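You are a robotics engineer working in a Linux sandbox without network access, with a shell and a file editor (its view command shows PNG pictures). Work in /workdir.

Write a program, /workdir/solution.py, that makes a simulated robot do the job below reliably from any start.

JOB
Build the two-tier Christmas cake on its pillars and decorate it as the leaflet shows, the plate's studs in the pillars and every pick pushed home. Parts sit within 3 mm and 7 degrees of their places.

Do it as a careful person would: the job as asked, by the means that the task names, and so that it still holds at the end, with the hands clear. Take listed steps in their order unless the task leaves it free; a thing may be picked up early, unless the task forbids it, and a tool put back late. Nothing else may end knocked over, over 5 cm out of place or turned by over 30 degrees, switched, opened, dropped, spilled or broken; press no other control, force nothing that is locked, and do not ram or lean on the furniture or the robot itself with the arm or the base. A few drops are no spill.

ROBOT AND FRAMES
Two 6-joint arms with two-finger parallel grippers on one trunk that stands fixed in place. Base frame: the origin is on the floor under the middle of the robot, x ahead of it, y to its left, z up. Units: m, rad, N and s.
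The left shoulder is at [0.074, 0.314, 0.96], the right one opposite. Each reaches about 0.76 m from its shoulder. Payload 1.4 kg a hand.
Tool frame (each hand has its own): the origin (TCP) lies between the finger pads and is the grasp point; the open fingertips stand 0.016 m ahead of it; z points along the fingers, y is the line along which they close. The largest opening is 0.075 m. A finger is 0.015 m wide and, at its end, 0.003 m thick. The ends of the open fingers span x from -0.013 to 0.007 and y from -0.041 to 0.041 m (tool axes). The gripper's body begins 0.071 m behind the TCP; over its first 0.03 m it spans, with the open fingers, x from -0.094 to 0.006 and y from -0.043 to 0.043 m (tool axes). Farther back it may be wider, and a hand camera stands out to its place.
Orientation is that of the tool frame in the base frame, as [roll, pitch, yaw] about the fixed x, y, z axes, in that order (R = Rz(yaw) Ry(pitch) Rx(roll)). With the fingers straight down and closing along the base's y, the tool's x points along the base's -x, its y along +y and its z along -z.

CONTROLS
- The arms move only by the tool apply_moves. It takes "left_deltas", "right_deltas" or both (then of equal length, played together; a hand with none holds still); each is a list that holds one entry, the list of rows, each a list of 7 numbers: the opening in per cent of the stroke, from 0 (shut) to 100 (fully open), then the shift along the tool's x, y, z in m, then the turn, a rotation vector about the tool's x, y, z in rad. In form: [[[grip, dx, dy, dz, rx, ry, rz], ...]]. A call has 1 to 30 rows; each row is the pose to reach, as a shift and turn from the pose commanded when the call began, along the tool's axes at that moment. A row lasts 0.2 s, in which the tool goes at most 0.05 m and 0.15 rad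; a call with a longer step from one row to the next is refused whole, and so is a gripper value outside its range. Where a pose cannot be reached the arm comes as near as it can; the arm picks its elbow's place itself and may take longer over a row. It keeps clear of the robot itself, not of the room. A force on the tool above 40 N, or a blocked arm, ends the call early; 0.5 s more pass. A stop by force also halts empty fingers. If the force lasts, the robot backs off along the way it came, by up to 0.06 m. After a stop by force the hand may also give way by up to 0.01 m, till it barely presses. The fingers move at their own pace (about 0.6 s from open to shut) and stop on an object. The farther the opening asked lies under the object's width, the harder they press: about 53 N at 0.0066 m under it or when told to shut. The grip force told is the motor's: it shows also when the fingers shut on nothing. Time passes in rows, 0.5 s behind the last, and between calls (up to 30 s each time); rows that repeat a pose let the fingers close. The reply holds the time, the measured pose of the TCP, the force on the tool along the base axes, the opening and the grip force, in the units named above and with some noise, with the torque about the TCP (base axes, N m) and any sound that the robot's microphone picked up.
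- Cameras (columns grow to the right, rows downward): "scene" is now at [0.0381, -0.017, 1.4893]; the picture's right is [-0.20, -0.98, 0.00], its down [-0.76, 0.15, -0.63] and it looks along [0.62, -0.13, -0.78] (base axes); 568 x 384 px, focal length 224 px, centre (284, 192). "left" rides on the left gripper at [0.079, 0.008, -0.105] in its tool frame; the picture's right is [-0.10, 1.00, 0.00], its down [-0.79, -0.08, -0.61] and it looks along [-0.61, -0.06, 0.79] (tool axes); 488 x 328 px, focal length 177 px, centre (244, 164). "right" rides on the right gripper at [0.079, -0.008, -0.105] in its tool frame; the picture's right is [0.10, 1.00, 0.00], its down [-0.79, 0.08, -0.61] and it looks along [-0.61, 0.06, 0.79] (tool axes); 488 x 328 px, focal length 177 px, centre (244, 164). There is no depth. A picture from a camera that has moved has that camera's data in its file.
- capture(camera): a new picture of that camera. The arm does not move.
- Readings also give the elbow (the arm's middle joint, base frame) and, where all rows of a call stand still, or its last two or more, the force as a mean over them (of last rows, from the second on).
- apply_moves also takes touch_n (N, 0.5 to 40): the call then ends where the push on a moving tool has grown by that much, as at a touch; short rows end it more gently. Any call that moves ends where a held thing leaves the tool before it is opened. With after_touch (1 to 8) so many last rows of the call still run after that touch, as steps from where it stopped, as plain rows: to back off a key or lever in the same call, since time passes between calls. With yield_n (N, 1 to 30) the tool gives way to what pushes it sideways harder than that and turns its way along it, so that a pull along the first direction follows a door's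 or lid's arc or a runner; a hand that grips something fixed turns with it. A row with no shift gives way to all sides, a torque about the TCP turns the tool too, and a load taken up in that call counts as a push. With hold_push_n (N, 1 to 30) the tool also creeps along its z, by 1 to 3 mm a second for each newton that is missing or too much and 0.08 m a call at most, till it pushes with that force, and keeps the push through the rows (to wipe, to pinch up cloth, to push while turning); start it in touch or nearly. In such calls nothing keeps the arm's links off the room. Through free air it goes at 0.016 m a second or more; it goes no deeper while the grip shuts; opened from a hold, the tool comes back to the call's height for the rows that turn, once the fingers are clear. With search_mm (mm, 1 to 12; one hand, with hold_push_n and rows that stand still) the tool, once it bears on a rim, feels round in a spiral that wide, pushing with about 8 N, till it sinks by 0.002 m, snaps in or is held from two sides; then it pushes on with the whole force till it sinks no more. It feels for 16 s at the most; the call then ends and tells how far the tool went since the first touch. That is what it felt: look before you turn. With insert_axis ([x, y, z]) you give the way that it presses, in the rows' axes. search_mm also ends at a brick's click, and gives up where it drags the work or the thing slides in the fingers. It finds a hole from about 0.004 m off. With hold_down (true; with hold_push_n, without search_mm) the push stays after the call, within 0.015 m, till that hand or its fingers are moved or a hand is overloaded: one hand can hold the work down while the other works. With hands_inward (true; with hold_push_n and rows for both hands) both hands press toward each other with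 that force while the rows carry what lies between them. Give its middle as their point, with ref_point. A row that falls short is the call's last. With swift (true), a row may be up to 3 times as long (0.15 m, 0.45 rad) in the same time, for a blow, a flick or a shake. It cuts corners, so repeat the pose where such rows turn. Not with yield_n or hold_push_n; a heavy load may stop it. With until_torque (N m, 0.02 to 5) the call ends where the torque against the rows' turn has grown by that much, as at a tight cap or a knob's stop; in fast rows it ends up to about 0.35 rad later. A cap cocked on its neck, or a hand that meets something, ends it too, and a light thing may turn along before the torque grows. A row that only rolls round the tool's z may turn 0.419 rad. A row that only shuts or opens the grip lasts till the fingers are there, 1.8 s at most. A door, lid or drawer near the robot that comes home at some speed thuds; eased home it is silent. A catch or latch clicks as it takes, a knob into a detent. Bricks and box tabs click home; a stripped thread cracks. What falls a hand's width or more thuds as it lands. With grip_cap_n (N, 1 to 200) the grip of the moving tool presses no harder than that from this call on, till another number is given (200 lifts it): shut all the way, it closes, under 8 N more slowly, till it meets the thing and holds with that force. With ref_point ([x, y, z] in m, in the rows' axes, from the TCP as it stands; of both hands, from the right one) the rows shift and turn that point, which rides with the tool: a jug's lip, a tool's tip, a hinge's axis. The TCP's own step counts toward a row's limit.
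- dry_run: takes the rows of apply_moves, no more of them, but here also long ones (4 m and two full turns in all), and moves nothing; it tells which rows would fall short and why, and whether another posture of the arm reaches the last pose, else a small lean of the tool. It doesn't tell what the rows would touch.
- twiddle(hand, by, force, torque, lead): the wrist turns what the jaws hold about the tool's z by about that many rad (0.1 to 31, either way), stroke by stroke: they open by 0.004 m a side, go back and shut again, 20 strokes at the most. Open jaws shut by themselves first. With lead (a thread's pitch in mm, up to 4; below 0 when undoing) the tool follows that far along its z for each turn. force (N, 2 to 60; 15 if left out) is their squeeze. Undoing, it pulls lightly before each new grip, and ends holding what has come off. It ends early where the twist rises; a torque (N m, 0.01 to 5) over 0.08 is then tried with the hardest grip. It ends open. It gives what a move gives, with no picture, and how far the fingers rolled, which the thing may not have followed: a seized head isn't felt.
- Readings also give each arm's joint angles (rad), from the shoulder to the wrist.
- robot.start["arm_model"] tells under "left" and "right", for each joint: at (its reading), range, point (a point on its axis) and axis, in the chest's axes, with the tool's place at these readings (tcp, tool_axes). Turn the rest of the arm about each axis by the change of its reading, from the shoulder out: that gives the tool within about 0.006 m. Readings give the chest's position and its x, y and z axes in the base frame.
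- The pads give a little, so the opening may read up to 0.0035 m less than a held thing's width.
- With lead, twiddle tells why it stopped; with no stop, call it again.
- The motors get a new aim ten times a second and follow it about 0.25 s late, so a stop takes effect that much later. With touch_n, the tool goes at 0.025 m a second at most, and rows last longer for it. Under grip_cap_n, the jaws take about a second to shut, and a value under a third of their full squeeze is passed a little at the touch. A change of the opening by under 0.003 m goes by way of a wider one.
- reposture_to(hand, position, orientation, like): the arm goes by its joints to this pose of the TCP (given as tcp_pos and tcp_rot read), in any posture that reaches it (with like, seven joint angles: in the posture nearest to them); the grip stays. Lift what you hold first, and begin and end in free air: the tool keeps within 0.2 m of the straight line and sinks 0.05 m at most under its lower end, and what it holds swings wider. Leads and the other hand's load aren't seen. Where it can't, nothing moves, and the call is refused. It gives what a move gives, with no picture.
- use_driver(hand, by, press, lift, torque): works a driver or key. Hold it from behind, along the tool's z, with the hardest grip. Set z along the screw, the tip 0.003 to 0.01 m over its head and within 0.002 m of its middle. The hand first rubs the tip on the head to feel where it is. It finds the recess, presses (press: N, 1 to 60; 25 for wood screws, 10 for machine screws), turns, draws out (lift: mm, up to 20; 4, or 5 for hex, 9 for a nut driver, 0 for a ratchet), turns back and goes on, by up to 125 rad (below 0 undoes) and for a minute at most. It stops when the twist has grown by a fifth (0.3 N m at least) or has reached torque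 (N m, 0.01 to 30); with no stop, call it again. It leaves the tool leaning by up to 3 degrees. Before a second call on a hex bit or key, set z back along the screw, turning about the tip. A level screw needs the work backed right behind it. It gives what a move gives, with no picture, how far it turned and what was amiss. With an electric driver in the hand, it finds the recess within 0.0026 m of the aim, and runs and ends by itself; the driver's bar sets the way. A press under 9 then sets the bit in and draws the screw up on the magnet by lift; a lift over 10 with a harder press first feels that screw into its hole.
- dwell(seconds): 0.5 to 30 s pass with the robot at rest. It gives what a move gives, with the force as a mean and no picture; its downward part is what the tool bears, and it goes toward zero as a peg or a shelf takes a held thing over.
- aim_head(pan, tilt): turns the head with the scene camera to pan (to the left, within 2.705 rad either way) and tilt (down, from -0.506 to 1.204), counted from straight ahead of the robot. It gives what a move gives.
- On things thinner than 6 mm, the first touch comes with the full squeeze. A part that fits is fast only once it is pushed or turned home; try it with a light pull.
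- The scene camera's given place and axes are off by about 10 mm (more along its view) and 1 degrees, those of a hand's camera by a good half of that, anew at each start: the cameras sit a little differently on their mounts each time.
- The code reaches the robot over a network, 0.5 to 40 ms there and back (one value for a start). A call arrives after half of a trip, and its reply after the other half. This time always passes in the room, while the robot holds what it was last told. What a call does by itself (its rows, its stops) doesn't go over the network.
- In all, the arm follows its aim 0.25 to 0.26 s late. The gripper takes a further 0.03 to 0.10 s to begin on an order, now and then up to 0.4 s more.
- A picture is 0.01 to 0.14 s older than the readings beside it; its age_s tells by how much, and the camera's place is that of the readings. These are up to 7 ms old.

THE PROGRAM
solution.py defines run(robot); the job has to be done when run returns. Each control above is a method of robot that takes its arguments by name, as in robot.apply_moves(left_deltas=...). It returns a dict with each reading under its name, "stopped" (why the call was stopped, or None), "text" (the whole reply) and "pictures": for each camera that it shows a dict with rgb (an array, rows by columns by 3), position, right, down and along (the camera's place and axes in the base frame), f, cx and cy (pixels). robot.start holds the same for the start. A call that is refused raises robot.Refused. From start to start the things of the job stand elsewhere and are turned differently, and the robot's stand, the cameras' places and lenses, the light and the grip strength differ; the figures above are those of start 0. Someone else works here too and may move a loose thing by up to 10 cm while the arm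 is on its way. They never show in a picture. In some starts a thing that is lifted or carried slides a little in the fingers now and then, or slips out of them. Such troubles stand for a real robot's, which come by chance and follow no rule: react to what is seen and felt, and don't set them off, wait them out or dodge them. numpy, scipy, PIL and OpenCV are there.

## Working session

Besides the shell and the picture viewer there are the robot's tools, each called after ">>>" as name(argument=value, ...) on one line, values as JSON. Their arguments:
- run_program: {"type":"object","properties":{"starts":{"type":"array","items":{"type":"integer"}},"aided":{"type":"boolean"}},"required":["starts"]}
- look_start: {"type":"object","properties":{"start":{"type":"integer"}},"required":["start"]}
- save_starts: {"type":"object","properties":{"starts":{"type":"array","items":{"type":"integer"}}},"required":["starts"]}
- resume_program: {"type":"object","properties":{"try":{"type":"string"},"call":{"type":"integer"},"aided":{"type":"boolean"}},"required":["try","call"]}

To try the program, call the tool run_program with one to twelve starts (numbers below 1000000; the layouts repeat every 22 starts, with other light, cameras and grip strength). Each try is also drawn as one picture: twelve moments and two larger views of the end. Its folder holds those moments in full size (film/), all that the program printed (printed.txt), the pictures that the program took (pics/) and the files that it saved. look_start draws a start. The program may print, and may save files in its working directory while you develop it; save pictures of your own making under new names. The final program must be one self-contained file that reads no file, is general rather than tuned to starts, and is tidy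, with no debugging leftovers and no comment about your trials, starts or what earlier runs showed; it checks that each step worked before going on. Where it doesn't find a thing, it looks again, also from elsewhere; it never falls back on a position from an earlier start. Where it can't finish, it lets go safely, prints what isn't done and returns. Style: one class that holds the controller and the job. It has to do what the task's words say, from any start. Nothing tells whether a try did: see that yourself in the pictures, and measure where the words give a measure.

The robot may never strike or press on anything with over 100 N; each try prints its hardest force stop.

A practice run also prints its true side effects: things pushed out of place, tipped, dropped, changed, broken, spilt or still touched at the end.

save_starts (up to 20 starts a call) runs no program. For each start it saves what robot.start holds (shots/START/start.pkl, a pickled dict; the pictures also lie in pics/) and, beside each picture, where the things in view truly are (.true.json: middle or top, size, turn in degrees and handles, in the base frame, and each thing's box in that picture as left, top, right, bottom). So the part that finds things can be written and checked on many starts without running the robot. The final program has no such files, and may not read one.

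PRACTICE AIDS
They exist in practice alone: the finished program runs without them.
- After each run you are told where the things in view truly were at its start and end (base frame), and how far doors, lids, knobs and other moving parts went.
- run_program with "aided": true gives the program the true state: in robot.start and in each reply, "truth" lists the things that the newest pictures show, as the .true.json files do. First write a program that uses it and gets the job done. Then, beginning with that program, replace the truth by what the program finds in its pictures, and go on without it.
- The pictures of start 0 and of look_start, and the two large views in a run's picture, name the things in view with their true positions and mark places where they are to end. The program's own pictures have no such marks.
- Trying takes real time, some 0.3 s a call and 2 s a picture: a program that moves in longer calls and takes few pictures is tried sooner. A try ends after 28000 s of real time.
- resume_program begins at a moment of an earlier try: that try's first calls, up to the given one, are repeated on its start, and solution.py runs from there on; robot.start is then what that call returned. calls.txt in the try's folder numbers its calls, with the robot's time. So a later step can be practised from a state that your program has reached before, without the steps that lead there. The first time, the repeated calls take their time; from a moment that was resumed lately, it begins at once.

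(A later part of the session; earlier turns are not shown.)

>>> run_program(starts=[5,6,2], aided=true)

```text
start 5: the program crashed; ended at 287 s after 202 calls; force stops 0; side effects: tc holly1 is still touched; picture: runs/029_start5/film.png
truly, at the start (base frame, m): large fruit cake middle [0.564, -0.054, 0.783], turned -108.0 degrees; cake pillar middle [0.577, 0.324, 0.817], turned -85.0 degrees; holly pick middle [0.431, 0.306, 0.773], turned -85.0 degrees; cake pillar middle [0.582, 0.264, 0.817], turned -85.0 degrees; holly pick middle [0.435, 0.248, 0.773], turned -45.0 degrees; cake pillar middle [0.587, 0.204, 0.817], turned -85.0 degrees; holly pick middle [0.438, 0.189, 0.773], turned -5.0 degrees; sugar fir tree middle [0.498, 0.287, 0.792], turned -85.0 degrees; separator plate middle [0.463, -0.41, 0.763], turned -98.0 degrees; small fruit cake middle [0.627, -0.3, 0.77], turned -74.0 degrees; snowflake topper middle [0.504, 0.217, 0.789], turned -85.0 degrees; pillar block middle [0.512, 0.258, 0.758], turned -85.0 degrees
truly, at the end (base frame, m): large fruit cake middle [0.564, -0.054, 0.783], turned -108.0 degrees; cake pillar middle [0.577, 0.324, 0.817], turned -85.0 degrees; holly pick middle [0.617, -0.009, 0.824], turned -119.0 degrees; cake pillar middle [0.582, 0.264, 0.817], turned -85.0 degrees; holly pick middle [0.434, 0.247, 0.807], turned -43.0 degrees; cake pillar middle [0.587, 0.204, 0.817], turned -85.0 degrees; holly pick middle [0.499, -0.03, 0.824], turned -36.0 degrees; sugar fir tree middle [0.564, -0.054, 0.843], turned -121.0 degrees; separator plate middle [0.463, -0.41, 0.763], turned -98.0 degrees; small fruit cake middle [0.627, -0.3, 0.77], turned -74.0 degrees; snowflake topper middle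 [0.504, 0.217, 0.789], turned -85.0 degrees; pillar block middle [0.512, 0.258, 0.758], turned -85.0 degrees
-0.2 0.6] lean [0.4 0.2 -0.7] [-1.7, 0.4, 1.8] true [0.617, -0.009, 0.825] tilt 3 yaw -119.0 | est 0.6160 -0.0166 0.8249 lean 0.6 yaw -119
  #38  #39   tip [0.5 -0.1 -19.8] seat [0.5 0.1 0.2] lean [-0.5 0.1 -1.6] [4.1, -1.4, -0.1] true [0.617, -0.009, 0.824] tilt 0 yaw -119.0 | est 0.6158 -0.0167 0.8247 lean 0.4 yaw -120
holly 3 left tilt 25 askew 12 across 1 room 3.7 175.6
  #40  #41  #42  #43   at grasp [-0.5 -0.2 -0.5 -0.1 0.2 -0.3]
   opening 0.0186 10.4
  #44   lift lag [3.9 -0.7 2.9] 0.0186
  #45   in hand [-3.5 -0.8 -1.8 -1.9 1.4 25.3] true [0.432, 0.19, 0.81] tilt 2 yaw 22.0 | est 0.4368 0.1833 0.8096 lean 1.9 yaw 19
  #46  #47  #48  #49  #50  #51  #52   tip [-0.5 -0.9 4.8] seat [-0.7 -0.7 24.8] lean [-0.8 -0.7 -0.2] [3.3, -1.0, 1.0] true [0.498, -0.03, 0.849] tilt 1 yaw -36.0 | est 0.4988 -0.0390 0.8493 lean 1.2 yaw -39
  #53  #54   tip [0.8 -0.7 -6.9] seat [0.3 -0.4 13.1] lean [-0.9 -1.6 -0.2] [5.8, -4.0, -0.3] true [0.499, -0.03, 0.837] tilt 1 yaw -36.0 | est 0.5000 -0.0395 0.8376 lean 1.8 yaw -39
   in True
  #55  #56   tip [1.4 -1.0 -19.8] seat [0.5 -0.6 0.1] lean [-1.1 -2.7 -0.1] [4.3, -3.2, 1.3] true [0.499, -0.03, 0.823] tilt 0 yaw -36.0 | est 0.5003 -0.0398 0.8233 lean 2.9 yaw -38
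  #57  #58   tip [1.0 -0.9 -19.6] seat [0.3 -0.3 0.3] lean [-1.7 -1.8 0.3] [4.4, -3.0, 0.5] true [0.499, -0.03, 0.824] tilt 0 yaw -36.0 | est 0.5005 -0.0396 0.8246 lean 2.5 yaw -38
holly 2 right tilt 45 askew 11 across 4 room 3.4 246.8
  #59  #60  #61  #62   at grasp [1.6 -0.7 0.5 0.3 0.0 0.3]
   opening 0.0186 13.2
  #63   lift lag [-1.0 -1.0 2.7] 0.0186
  #64   in hand [0.0 -4.4 1.8 -0.7 -0.1 2.0] true [0.434, 0.246, 0.806] tilt 0 yaw -43.0 | est 0.4405 0.2419 0.8067 lean 0.7 yaw -44
  #65Traceback (most recent call last):
  File "<frozen runpy>", line 203, in _run_module_as_main
  File "<frozen runpy>", line 88, in _run_code
  File "solution.py", line 1222, in run
    while seats: b.fit_part(kind, 'cake', seats)
                 ~~~~~~~~~~^^^^^^^^^^^^^^^^^^^^^
  File "solution.py", line 1134, in fit_part
    self.insert(name, plan)
    ~~~~~~~~~~~^^^^^^^^^^^^
  File "solution.py", line 1083, in insert
    self.travel(hand, goal(kind.pin + 25))
    ~~~~~~~~~~~^^^^^^^^^^^^^^^^^^^^^^^^^^^
  File "solution.py", line 916, in travel
    raise Trouble(f"there is no clear way for the {hand} hand")
<run_path>.Trouble: there is no clear way for the right hand

start 6: the program crashed; ended at 52 s after 25 calls; force stops 0; side effects: tc fir is still touched; picture: runs/029_start6/film.png
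truly, at the start (base frame, m): large fruit cake middle [0.617, -0.05, 0.783], turned -87.0 degrees; cake pillar middle [0.627, 0.241, 0.817], turned -99.0 degrees; holly pick middle [0.481, 0.259, 0.773], turned -99.0 degrees; cake pillar middle [0.617, 0.182, 0.817], turned -99.0 degrees; holly pick middle [0.471, 0.202, 0.773], turned -59.0 degrees; cake pillar middle [0.608, 0.123, 0.817], turned -99.0 degrees; holly pick middle [0.46, 0.144, 0.773], turned -19.0 degrees; sugar fir tree middle [0.541, 0.224, 0.792], turned -99.0 degrees; separator plate middle [0.483, -0.381, 0.763], turned -127.0 degrees; small fruit cake middle [0.66, -0.263, 0.77], turned -72.0 degrees; snowflake topper middle [0.53, 0.155, 0.789], turned -99.0 degrees
truly, at the end (base frame, m): large fruit cake middle [0.617, -0.05, 0.783], turned -87.0 degrees; cake pillar middle [0.627, 0.241, 0.817], turned -99.0 degrees; holly pick middle [0.481, 0.259, 0.773], turned -99.0 degrees; cake pillar middle [0.617, 0.182, 0.817], turned -99.0 degrees; holly pick middle [0.471, 0.202, 0.773], turned -59.0 degrees; cake pillar middle [0.608, 0.123, 0.817], turned -99.0 degrees; holly pick middle [0.46, 0.144, 0.773], turned -19.0 degrees; sugar fir tree middle [0.54, 0.225, 0.829], turned -99.0 degrees; separator plate middle [0.483, -0.381, 0.763], turned -127.0 degrees; small fruit cake middle [0.66, -0.263, 0.77], turned -72.0 degrees; snowflake topper middle [0.53, 0.155, 0.789], turned -99.0 degrees; pillar block middle [0.548, 0.193, 0.758], turned -99.0 degrees; two-tier fruitcake leaflet middle [0.9, -0.065, 0.873], turned -95.0 degrees
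edge 0.34800000000000014
tree left tilt 45 askew 0 across 4 room 5.7 8.1
  #0  #1  #2  #3  #4   at grasp [0.4 0.3 -0.4 -0.5 0.4 -0.8]
   opening 0.026 14.9
  #5   lift lag [1.1 -0.2 2.3] 0.026
  #6   in hand [-0.0 -1.9 -0.5 -0.2 0.2 -3.4] true [0.539, 0.224, 0.829] tilt 0 yaw -99.0 | est 0.5396 0.2261 0.8290 lean 0.4 yaw -102
  #7Traceback (most recent call last):
  File "<frozen runpy>", line 203, in _run_module_as_main
  File "<frozen runpy>", line 88, in _run_code
  File "solution.py", line 1222, in run
    while seats: b.fit_part(kind, 'cake', seats)
                 ~~~~~~~~~~^^^^^^^^^^^^^^^^^^^^^
  File "solution.py", line 1134, in fit_part
    self.insert(name, plan)
    ~~~~~~~~~~~^^^^^^^^^^^^
  File "solution.py", line 1083, in insert
    self.travel(hand, goal(kind.pin + 25))
    ~~~~~~~~~~~^^^^^^^^^^^^^^^^^^^^^^^^^^^
  File "solution.py", line 898, in travel
    raise Trouble(f"the {hand} hand cannot reach that far")
<run_path>.Trouble: the left hand cannot reach that far

start 2: the program crashed; ended at 65 s after 29 calls; force stops 0; side effects: tc fir is still touched; picture: runs/029_start2/film.png
truly, at the start (base frame, m): large fruit cake middle [0.598, -0.034, 0.783], turned -73.0 degrees; cake pillar middle [0.634, 0.291, 0.817], turned -111.0 degrees; holly pick middle [0.495, 0.34, 0.773], turned -111.0 degrees; cake pillar middle [0.612, 0.235, 0.817], turned -111.0 degrees; holly pick middle [0.473, 0.286, 0.773], turned -71.0 degrees; cake pillar middle [0.59, 0.179, 0.817], turned -111.0 degrees; holly pick middle [0.45, 0.232, 0.773], turned -31.0 degrees; sugar fir tree middle [0.546, 0.293, 0.792], turned -111.0 degrees; separator plate middle [0.466, -0.339, 0.763], turned -94.0 degrees; small fruit cake middle [0.717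, -0.264, 0.77], turned -73.0 degrees; snowflake topper middle [0.521, 0.228, 0.789], turned -111.0 degrees; pillar block middle [0.547, 0.261, 0.758], turned -111.0 degrees
truly, at the end (base frame, m): large fruit cake middle [0.598, -0.034, 0.783], turned -73.0 degrees; cake pillar middle [0.634, 0.291, 0.817], turned -111.0 degrees; cake pillar middle [0.612, 0.235, 0.817], turned -111.0 degrees; cake pillar middle [0.59, 0.18, 0.817], turned -111.0 degrees; sugar fir tree middle [0.579, -0.032, 0.888], turned -141.0 degrees; separator plate middle [0.466, -0.339, 0.763], turned -94.0 degrees; small fruit cake middle [0.717, -0.264, 0.77], turned -73.0 degrees; snowflake topper middle [0.521, 0.228, 0.789], turned -111.0 degrees; pillar block middle [0.547, 0.261, 0.758], turned -111.0 degrees; two-tier fruitcake leaflet middle [0.919, 0.025, 0.873], turned -86.0 degrees
edge 0.35600000000000015
tree left tilt 45 askew 0 across 1 room 5.7 8.6
  #0  #1  #2  #3  #4   at grasp [1.0 -0.4 -0.4 -0.7 0.4 -0.0]
   opening 0.0273 11.1
  #5   lift lag [0.3 -0.8 2.9] 0.0273
  #6   in hand [0.1 0.0 -0.1 -0.3 -0.7 -0.8] true [0.546, 0.293, 0.828] tilt 0 yaw -111.0 | est 0.5736 0.2962 0.8279 lean 0.6 yaw -115
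  #7  #8  #9Traceback (most recent call last):
  File "<frozen runpy>", line 203, in _run_module_as_main
  File "<frozen runpy>", line 88, in _run_code
  File "solution.py", line 1222, in run
    while seats: b.fit_part(kind, 'cake', seats)
                 ~~~~~~~~~~^^^^^^^^^^^^^^^^^^^^^
  File "solution.py", line 1134, in fit_part
    self.insert(name, plan)
    ~~~~~~~~~~~^^^^^^^^^^^^
  File "solution.py", line 1087, in insert
    self.slide(hand, goal(kind.pin + 14))
    ~~~~~~~~~~^^^^^^^^^^^^^^^^^^^^^^^^^^^
  File "solution.py", line 839, in slide
    self.follow({hand: self.track(hand, between(self.world(hand), goal, step))}, learn)
                       ~~~~~~~~~~^^^^^^^^^^^^^^^^^^^^^^^^^^^^^^^^^^^^^^^^^^^^^
  File "solution.py", line 833, in track
    raise Trouble(f"the {hand} hand cannot reach that far")
<run_path>.Trouble: the left hand cannot reach that far
```

```bash
cd /workdir && wc -l src/*.py dev/*.py && cat src/a_geometry.py src/b_models.py
```

```text
   184 src/a_geometry.py
    93 src/b_models.py
   218 src/c_pictures.py
   271 src/d_filter.py
   174 src/e_motion.py
    48 src/f_survey.py
   147 src/g_job.py
     5 dev/build.py
    20 dev/bundle.py
    83 dev/cakefit.py
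    33 dev/errm.py
    24 dev/errm2.py
    72 dev/fingerfit.py
    33 dev/geo.py
    73 dev/harness.py
    48 dev/kin.py
    67 dev/lib.py
    33 dev/models.py
    15 dev/mont.py
    25 dev/off.py
    49 dev/partfit.py
    56 dev/replay.py
    17 dev/show.py
    95 dev/vis.py
  1883 total
"""Builds and decorates the two-tier Christmas cake.

One Kalman filter holds the pose of every thing together with the errors of the joints and of the
camera mounts. It is fed by fitting the outlines of simple solid models to the pictures, so parts are
steered by where they are seen to be rather than by the arms' readings.
"""
from functools import lru_cache
from itertools import product
from types import SimpleNamespace as Record

import cv2
import numpy as np
from scipy.ndimage import gaussian_filter1d
from scipy.spatial import ConvexHull
from scipy.spatial.transform import Rotation

MM = 0.001
DEG = np.pi / 180
UP = np.array([0.0, 0.0, 1.0])
HANDS = ("left", "right")
JOINTS = [0, 1, 3, 4, 5, 6]


# ---------------------------------------------------------------- poses

def rotation(vector):
    return cv2.Rodrigues(np.array(vector, float))[0]


def rotation_vector(matrix):
    return Rotation.from_matrix(matrix[:3, :3]).as_rotvec()


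def pose(position=(0, 0, 0), turn=(0, 0, 0)):
    """A 4x4 pose from a position and a rotation vector or matrix."""
    T = np.eye(4)
    T[:3, :3] = turn if np.ndim(turn) == 2 else rotation(turn)
    T[:3, 3] = position
    return T


def upright(position, yaw=0.0):
    return pose(position, yaw * UP)


def from_twist(twist):
    return pose(twist[:3], twist[3:6])


def to_twist(T):
    return np.r_[T[:3, 3], rotation_vector(T)]


def inverse(T):
    return pose(-T[:3, :3].T @ T[:3, 3], T[:3, :3].T)


def place(T, points):
    return np.asarray(points) @ T[:3, :3].T + T[:3, 3]


def shifted(T, shift):
    return pose(T[:3, 3] + shift, T[:3, :3])


def backed(T, distance):
    """A hand's pose drawn back along its fingers and upward."""
    return shifted(T, 0.6 * distance * (UP - T[:3, 2]))


def adjoint(T):
    """Carries a twist from the frame T to the frame that T is given in."""
    R = T[:3, :3]
    return np.block([[R, np.cross(T[:3, 3], R.T).T], [np.zeros((3, 3)), R]])


def yaw_of(T):
    return np.arctan2(T[1, 0], T[0, 0])


def lean_of(T):
    return np.arccos(np.clip(T[2, 2], -1, 1))


def wrap(angle, period=2 * np.pi):
    return (angle + period / 2) % period - period / 2


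def polar(radius, angle, z=0.0):
    return np.array([radius * np.cos(angle), radius * np.sin(angle), z])


def ramp(x, zero, one):
    return np.clip((x - zero) / (one - zero), 0, 1)


def eased(count):
    """Shares of a way for a move of count rows that starts and ends softly."""
    shares = np.arange(1, count + 1) / count
    return shares ** 2 * (3 - 2 * shares)


def between(start, goal, step):
    """Poses along the straight way from start to goal, about a step apart."""
    shift, turn = goal[:3, 3] - start[:3, 3], rotation_vector(inverse(start) @ goal)
    count = 8 + int(max(length(shift), 0.3 * length(turn)) / step)
    return [shifted(start, share * shift) @ pose(turn=share * turn) for share in eased(count)]


def length(vectors):
    return np.linalg.norm(vectors, axis=-1)


def hand_axes(yaw, tilt, roll=0.0):
    """Fingers pointing along yaw, raised by tilt from straight down and rolled about themselves."""
    return rotation(yaw * UP) @ rotation([0, -tilt, 0]) @ np.diag([-1.0, 1, -1]) @ rotation(roll * UP)


# ---------------------------------------------------------------- solids (sizes in mm)

def solid(colour, points, traced=True):
    """A convex solid; the outline of a traced one is looked for in the pictures."""
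    points = np.asarray(points, float) * MM
    middle = (points.max(0) + points.min(0)) / 2
    hull = ConvexHull(points)
    return Record(colour=colour, points=points, planes=np.unique(np.round(hull.equations, 6), axis=0), traced=traced,
                  middle=middle, radius=length(points - middle).max(), faces=points[hull.simplices], area=hull.area)


def moved(body, T):
    return Record(**{**vars(body), "points": place(T, body.points), "middle": place(T, body.middle),
                     "planes": body.planes @ inverse(T)})


def skin(solids):
    """Points scattered over the surface of solids, some millimetres apart."""
    random, points = np.random.default_rng(0), []
    for body in solids:
        areas = length(np.cross(body.faces[:, 1] - body.faces[:, 0], body.faces[:, 2] - body.faces[:, 0]))
        count = int(min(body.area / (4 * MM) ** 2, 300))
        faces = body.faces[random.choice(len(areas), count, p=areas / areas.sum())]
        points += [body.points, np.einsum("nk,nki->ni", random.dirichlet([0.6] * 3, count), faces)]
    return np.vstack(points)


def distance_to(solids, points, most):
    """About the least distance from points to solids, up to most; negative inside."""
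    for body in solids:
        near = points[length(points - body.middle) < body.radius + most]
        if len(near):
            most = min(most, (near @ body.planes[:, :3].T + body.planes[:, 3]).max(1).min())
    return most


def lathe(profile, at=(0, 0, 0)):
    radius, z = np.array(profile, float).T
    count = 48 if radius.max() > 30 else 16
    angles = np.arange(count) * 2 * np.pi / count
    radius = radius * (1 + np.pi ** 2 / (3 * count ** 2))
    rings = [np.outer(radius, np.cos(angles)), np.outer(radius, np.sin(angles)), np.outer(z, np.ones(count))]
    return np.stack(rings, -1).reshape(-1, 3) + at


def ball(radius, at):
    angles = np.linspace(0.15, np.pi - 0.15, 9)
    return lathe(1.01 * radius * np.c_[np.sin(angles), np.cos(angles)], at)


def box(xs, ys, zs):
    return np.array([(x, y, z) for x in xs for y in ys for z in zs], float)


def spot(radius, at):
    return lathe([(radius, 0.0), (radius, 0.05)], at)


def turned(points, vector):
    return np.asarray(points, float) @ rotation(vector).T


def drum(radius, bottom, top, rounding):
    angles = np.linspace(0, np.pi / 2, 4)
    shoulder = np.c_[radius - rounding * (1 - np.cos(angles)), top - rounding * (1 - np.sin(angles))]
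    return lathe([(radius, bottom), *shoulder])


def finger(side, opening):
    stations = ((16.1, -3.9, 0, 2.6), (-10.1, -27.8, 0.6, 7.3), (-50, -66, 3.3, 23.7))
    rings = [np.array([(6.9, inner, z), (6.9, outer, z), (back, inner, z), (back, inner + 1.5, z)])
             for z, back, inner, outer in stations]
    return [solid("dark", (np.vstack(pair) + [0, opening / 2, 0]) * [1, side, 1]) for pair in zip(rings, rings[1:])]


@lru_cache(maxsize=None)
def hand_solids(opening):
    """The fingers, their carriage, the wrist and the camera on its stalk."""
    width = max(opening / 2 + 26, 44)
    behind = [box((-92, 8), (-width, width), (-62, -48)), box((-92, 4), (-44, 44), (-90, -62)),
              lathe([(30, -90), (30, -240)], (-44, 0, 0)), box((83, 102), (-18, 18), (-132, -108)),
              box((-20, 85), (-12, 12), (-122, -114))]
    return finger(1, opening) + finger(-1, opening) + [solid("dark", points, False) for points in behind]


@lru_cache(maxsize=None)
def hand_skin(opening):
    return skin(hand_solids(opening))


def spread(millimetres, degrees):
    """Standard deviations of a twist."""
    return np.r_[np.ones(3) * millimetres * MM, np.ones(3) * degrees * DEG]


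THIRDS = np.arange(3) * 120 * DEG
TABLE_Z = 0.74
CAKE_TOP, SMALL_TOP, PILLAR_TOP, PLATE_TOP, PEG_TOP, BLOCK_TOP = 87.4, 60.7, 69.8, 4.0, 37.5, 36.0
STUD, PIN, SPIKE = 10.5, 20.0, 75.0
PILLAR_HOLES = [polar(52.3, angle + 90 * DEG, CAKE_TOP) for angle in THIRDS]
HOLLY_HOLES = [polar(69.4, angle + 30 * DEG, CAKE_TOP) for angle in THIRDS]
CENTRE_HOLE = np.array([0, 0, CAKE_TOP])
LEAF = [(x, y, z) for x, half in ((0, 0), (3.2, 3), (10.8, 6.8), (18.1, 0)) for y in (-half, half) for z in (0, 3.1)]
FLAKE_ARM = [(x, y, z) for half, z in ((0, 0), (5.4, 13.6), (0, 21.6)) for x in (-half, half) for y in (-3.7, 3.7)]
PICK_PIN = solid("pin", lathe([(0.6, -PIN), (2, 4 - PIN), (2, 0)]))

# Parts have their origin where they bear on what carries them, with z up.
MODELS = {
    "table": [solid("side", box((250, 1000), (-800, 800), (-30, -0.2)), False),
              solid("side", box((-200, 190), (-500, 500), (0, 190)), False)],
    "cake": [solid("icing", drum(90, 36.3, CAKE_TOP, 5.3)), solid("red", lathe([(90.1, 18), (90.1, 36.3)])),
             solid("red", lathe([(94, 0), (94, 20)]), False), solid("board", lathe([(114.8, 11.3), (114.8, 11.8)])),
             *(solid("hole", spot(6.2, hole)) for hole in PILLAR_HOLES),
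             *(solid("hole", spot(2.9, hole)) for hole in (CENTRE_HOLE, *HOLLY_HOLES))],
    "small cake": [solid("icing", drum(50, 24.5, SMALL_TOP, 5.5)), solid("red", lathe([(50.2, 6), (50.2, 24.5)])),
                   solid("red", lathe([(53, 0), (53, 9)]), False), solid("hole", spot(2.9, (0, 0, SMALL_TOP)))],
    "plate": [solid("white", lathe([(67.4, 0.2), (68, 0.8), (68, 3.3), (67.4, PLATE_TOP)])),
              solid("icing", lathe([(5.9, PLATE_TOP), (5.9, PEG_TOP - 3.4), (4.2, PEG_TOP)])),
              *(solid("pin", lathe([(3.5, -STUD), (5, 2 - STUD), (5, 0)], hole * [1, 1, 0])) for hole in PILLAR_HOLES),
              *(solid("dot", spot(2.8, polar(60.8, angle + 90 * DEG, PLATE_TOP))) for angle in THIRDS)],
    "block": [solid("wood", box((-90, 90), (-105, 105), (BLOCK_TOP - 0.1, BLOCK_TOP))),
              solid("side", box((-89.8, 89.8), (-104.8, 104.8), (0, BLOCK_TOP - 1)))],
    "pillar": [solid("white", lathe(profile)) for profile in (
        [(4, -SPIKE), (6.05, 4 - SPIKE), (6.05, 0)], [(10.6, 0), (10.6, 3.4), (8, 11.4)], [(8.3, 11.4), (7.4, 51.6)],
        [(7.4, 51.6), (11.05, 58.8), (11.05, PILLAR_TOP)])],
    "tree": [PICK_PIN, *(solid("green", lathe(profile)) for profile in (
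        [(16, 0.4), (8.9, 18.8)], [(11.9, 18.8), (5, 35.3)], [(8.1, 35.3), (0.6, 52.2)]))],
    "holly": [PICK_PIN, *(solid("red", ball(5.4, polar(5, angle + 30 * DEG, 8.6))) for angle in THIRDS),
              *(solid("green", turned(LEAF, (angle - 30 * DEG) * UP)) for angle in THIRDS)],
    "snowflake": [*(solid("gold", turned(FLAKE_ARM, (0, angle, 0)) + [0, 0, 26.3]) for angle in np.arange(6) * 60 * DEG),
                  solid("gold", lathe([(5.7, 0), (5.7, 3.8)])), PICK_PIN],
}
# The holes of the block: x, y, the height of the part's seat and the part's yaw in degrees.
BLOCK_HOLES = {"tree": (-30, -11.6, 36, 0), "snowflake": (40, -11.8, 36, 0),
               "holly 1": (-55, -79.7, 36, 0), "holly 2": (5, -79.7, 36, 40), "holly 3": (65, -79.7, 36, 80),
               "pillar 1": (-60, 70.1, 80, 0), "pillar 2": (0, 70.1, 80, 0), "pillar 3": (60, 70.1, 80, 0)}

JOINT_ERROR = np.array([0.015, 0.015, 0.02, 0.03, 0.02, 0.05])
JOINT_PLAY = np.array([0.003, 0.0025, 0.003, 0.0035, 0.0035, 0.005])
JOINT_FRICTION = np.array([0.0003, 0.0025, 0.001, 0.010, 0.0045, 0.0035])  # lead that just sets a joint going
JOINT_STIFFNESS = np.array([200, 200, 200, 13, 13, 11])
MOST_BIAS = np.array([0.02, 0.04, 0.04, 0.08, 0.04, 0.04])
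MODEL_ERROR = spread(0.2, 0.15)
YIELDING = spread((0.3, 0.3, 2), 0.1)  # a cake gives way by about a millimetre for each newton

# How a part is held: the point pad of the hand goes to a height on the part's axis, the fingers pointing along
# grip_yaw or any grip_period further. The part looks the same every period. draw frees it from where it stands.
KINDS = {
    "tree": Record(height=22, pad=(0, 0, 0), opening=46, force=15, pin=PIN, draw=PIN, grip_yaw=0, grip_period=10, period=10),
    "holly": Record(height=10.5, pad=(2, 0, 11), opening=44, force=15, pin=PIN, draw=PIN, grip_yaw=0, grip_period=90, period=10),
    "pillar": Record(height=56, pad=(0, 0, 0), opening=42, force=25, pin=SPIKE, draw=31, grip_yaw=0, grip_period=10, period=10),
    "snowflake": Record(height=26, pad=(0, 0, 0), opening=58, force=15, pin=PIN, draw=PIN, grip_yaw=90, grip_period=180, period=10),
    "plate": Record(height=27, pad=(0, 0, 0), opening=36, force=30, pin=STUD, draw=STUD, grip_yaw=0, grip_period=10, period=120),
}
STANDING = {"cake": 0, "block": 0, "small cake": 0, "plate": STUD}  # heights of their origins over the table


def kind_of(name):
    return name.rstrip(" 123")
```

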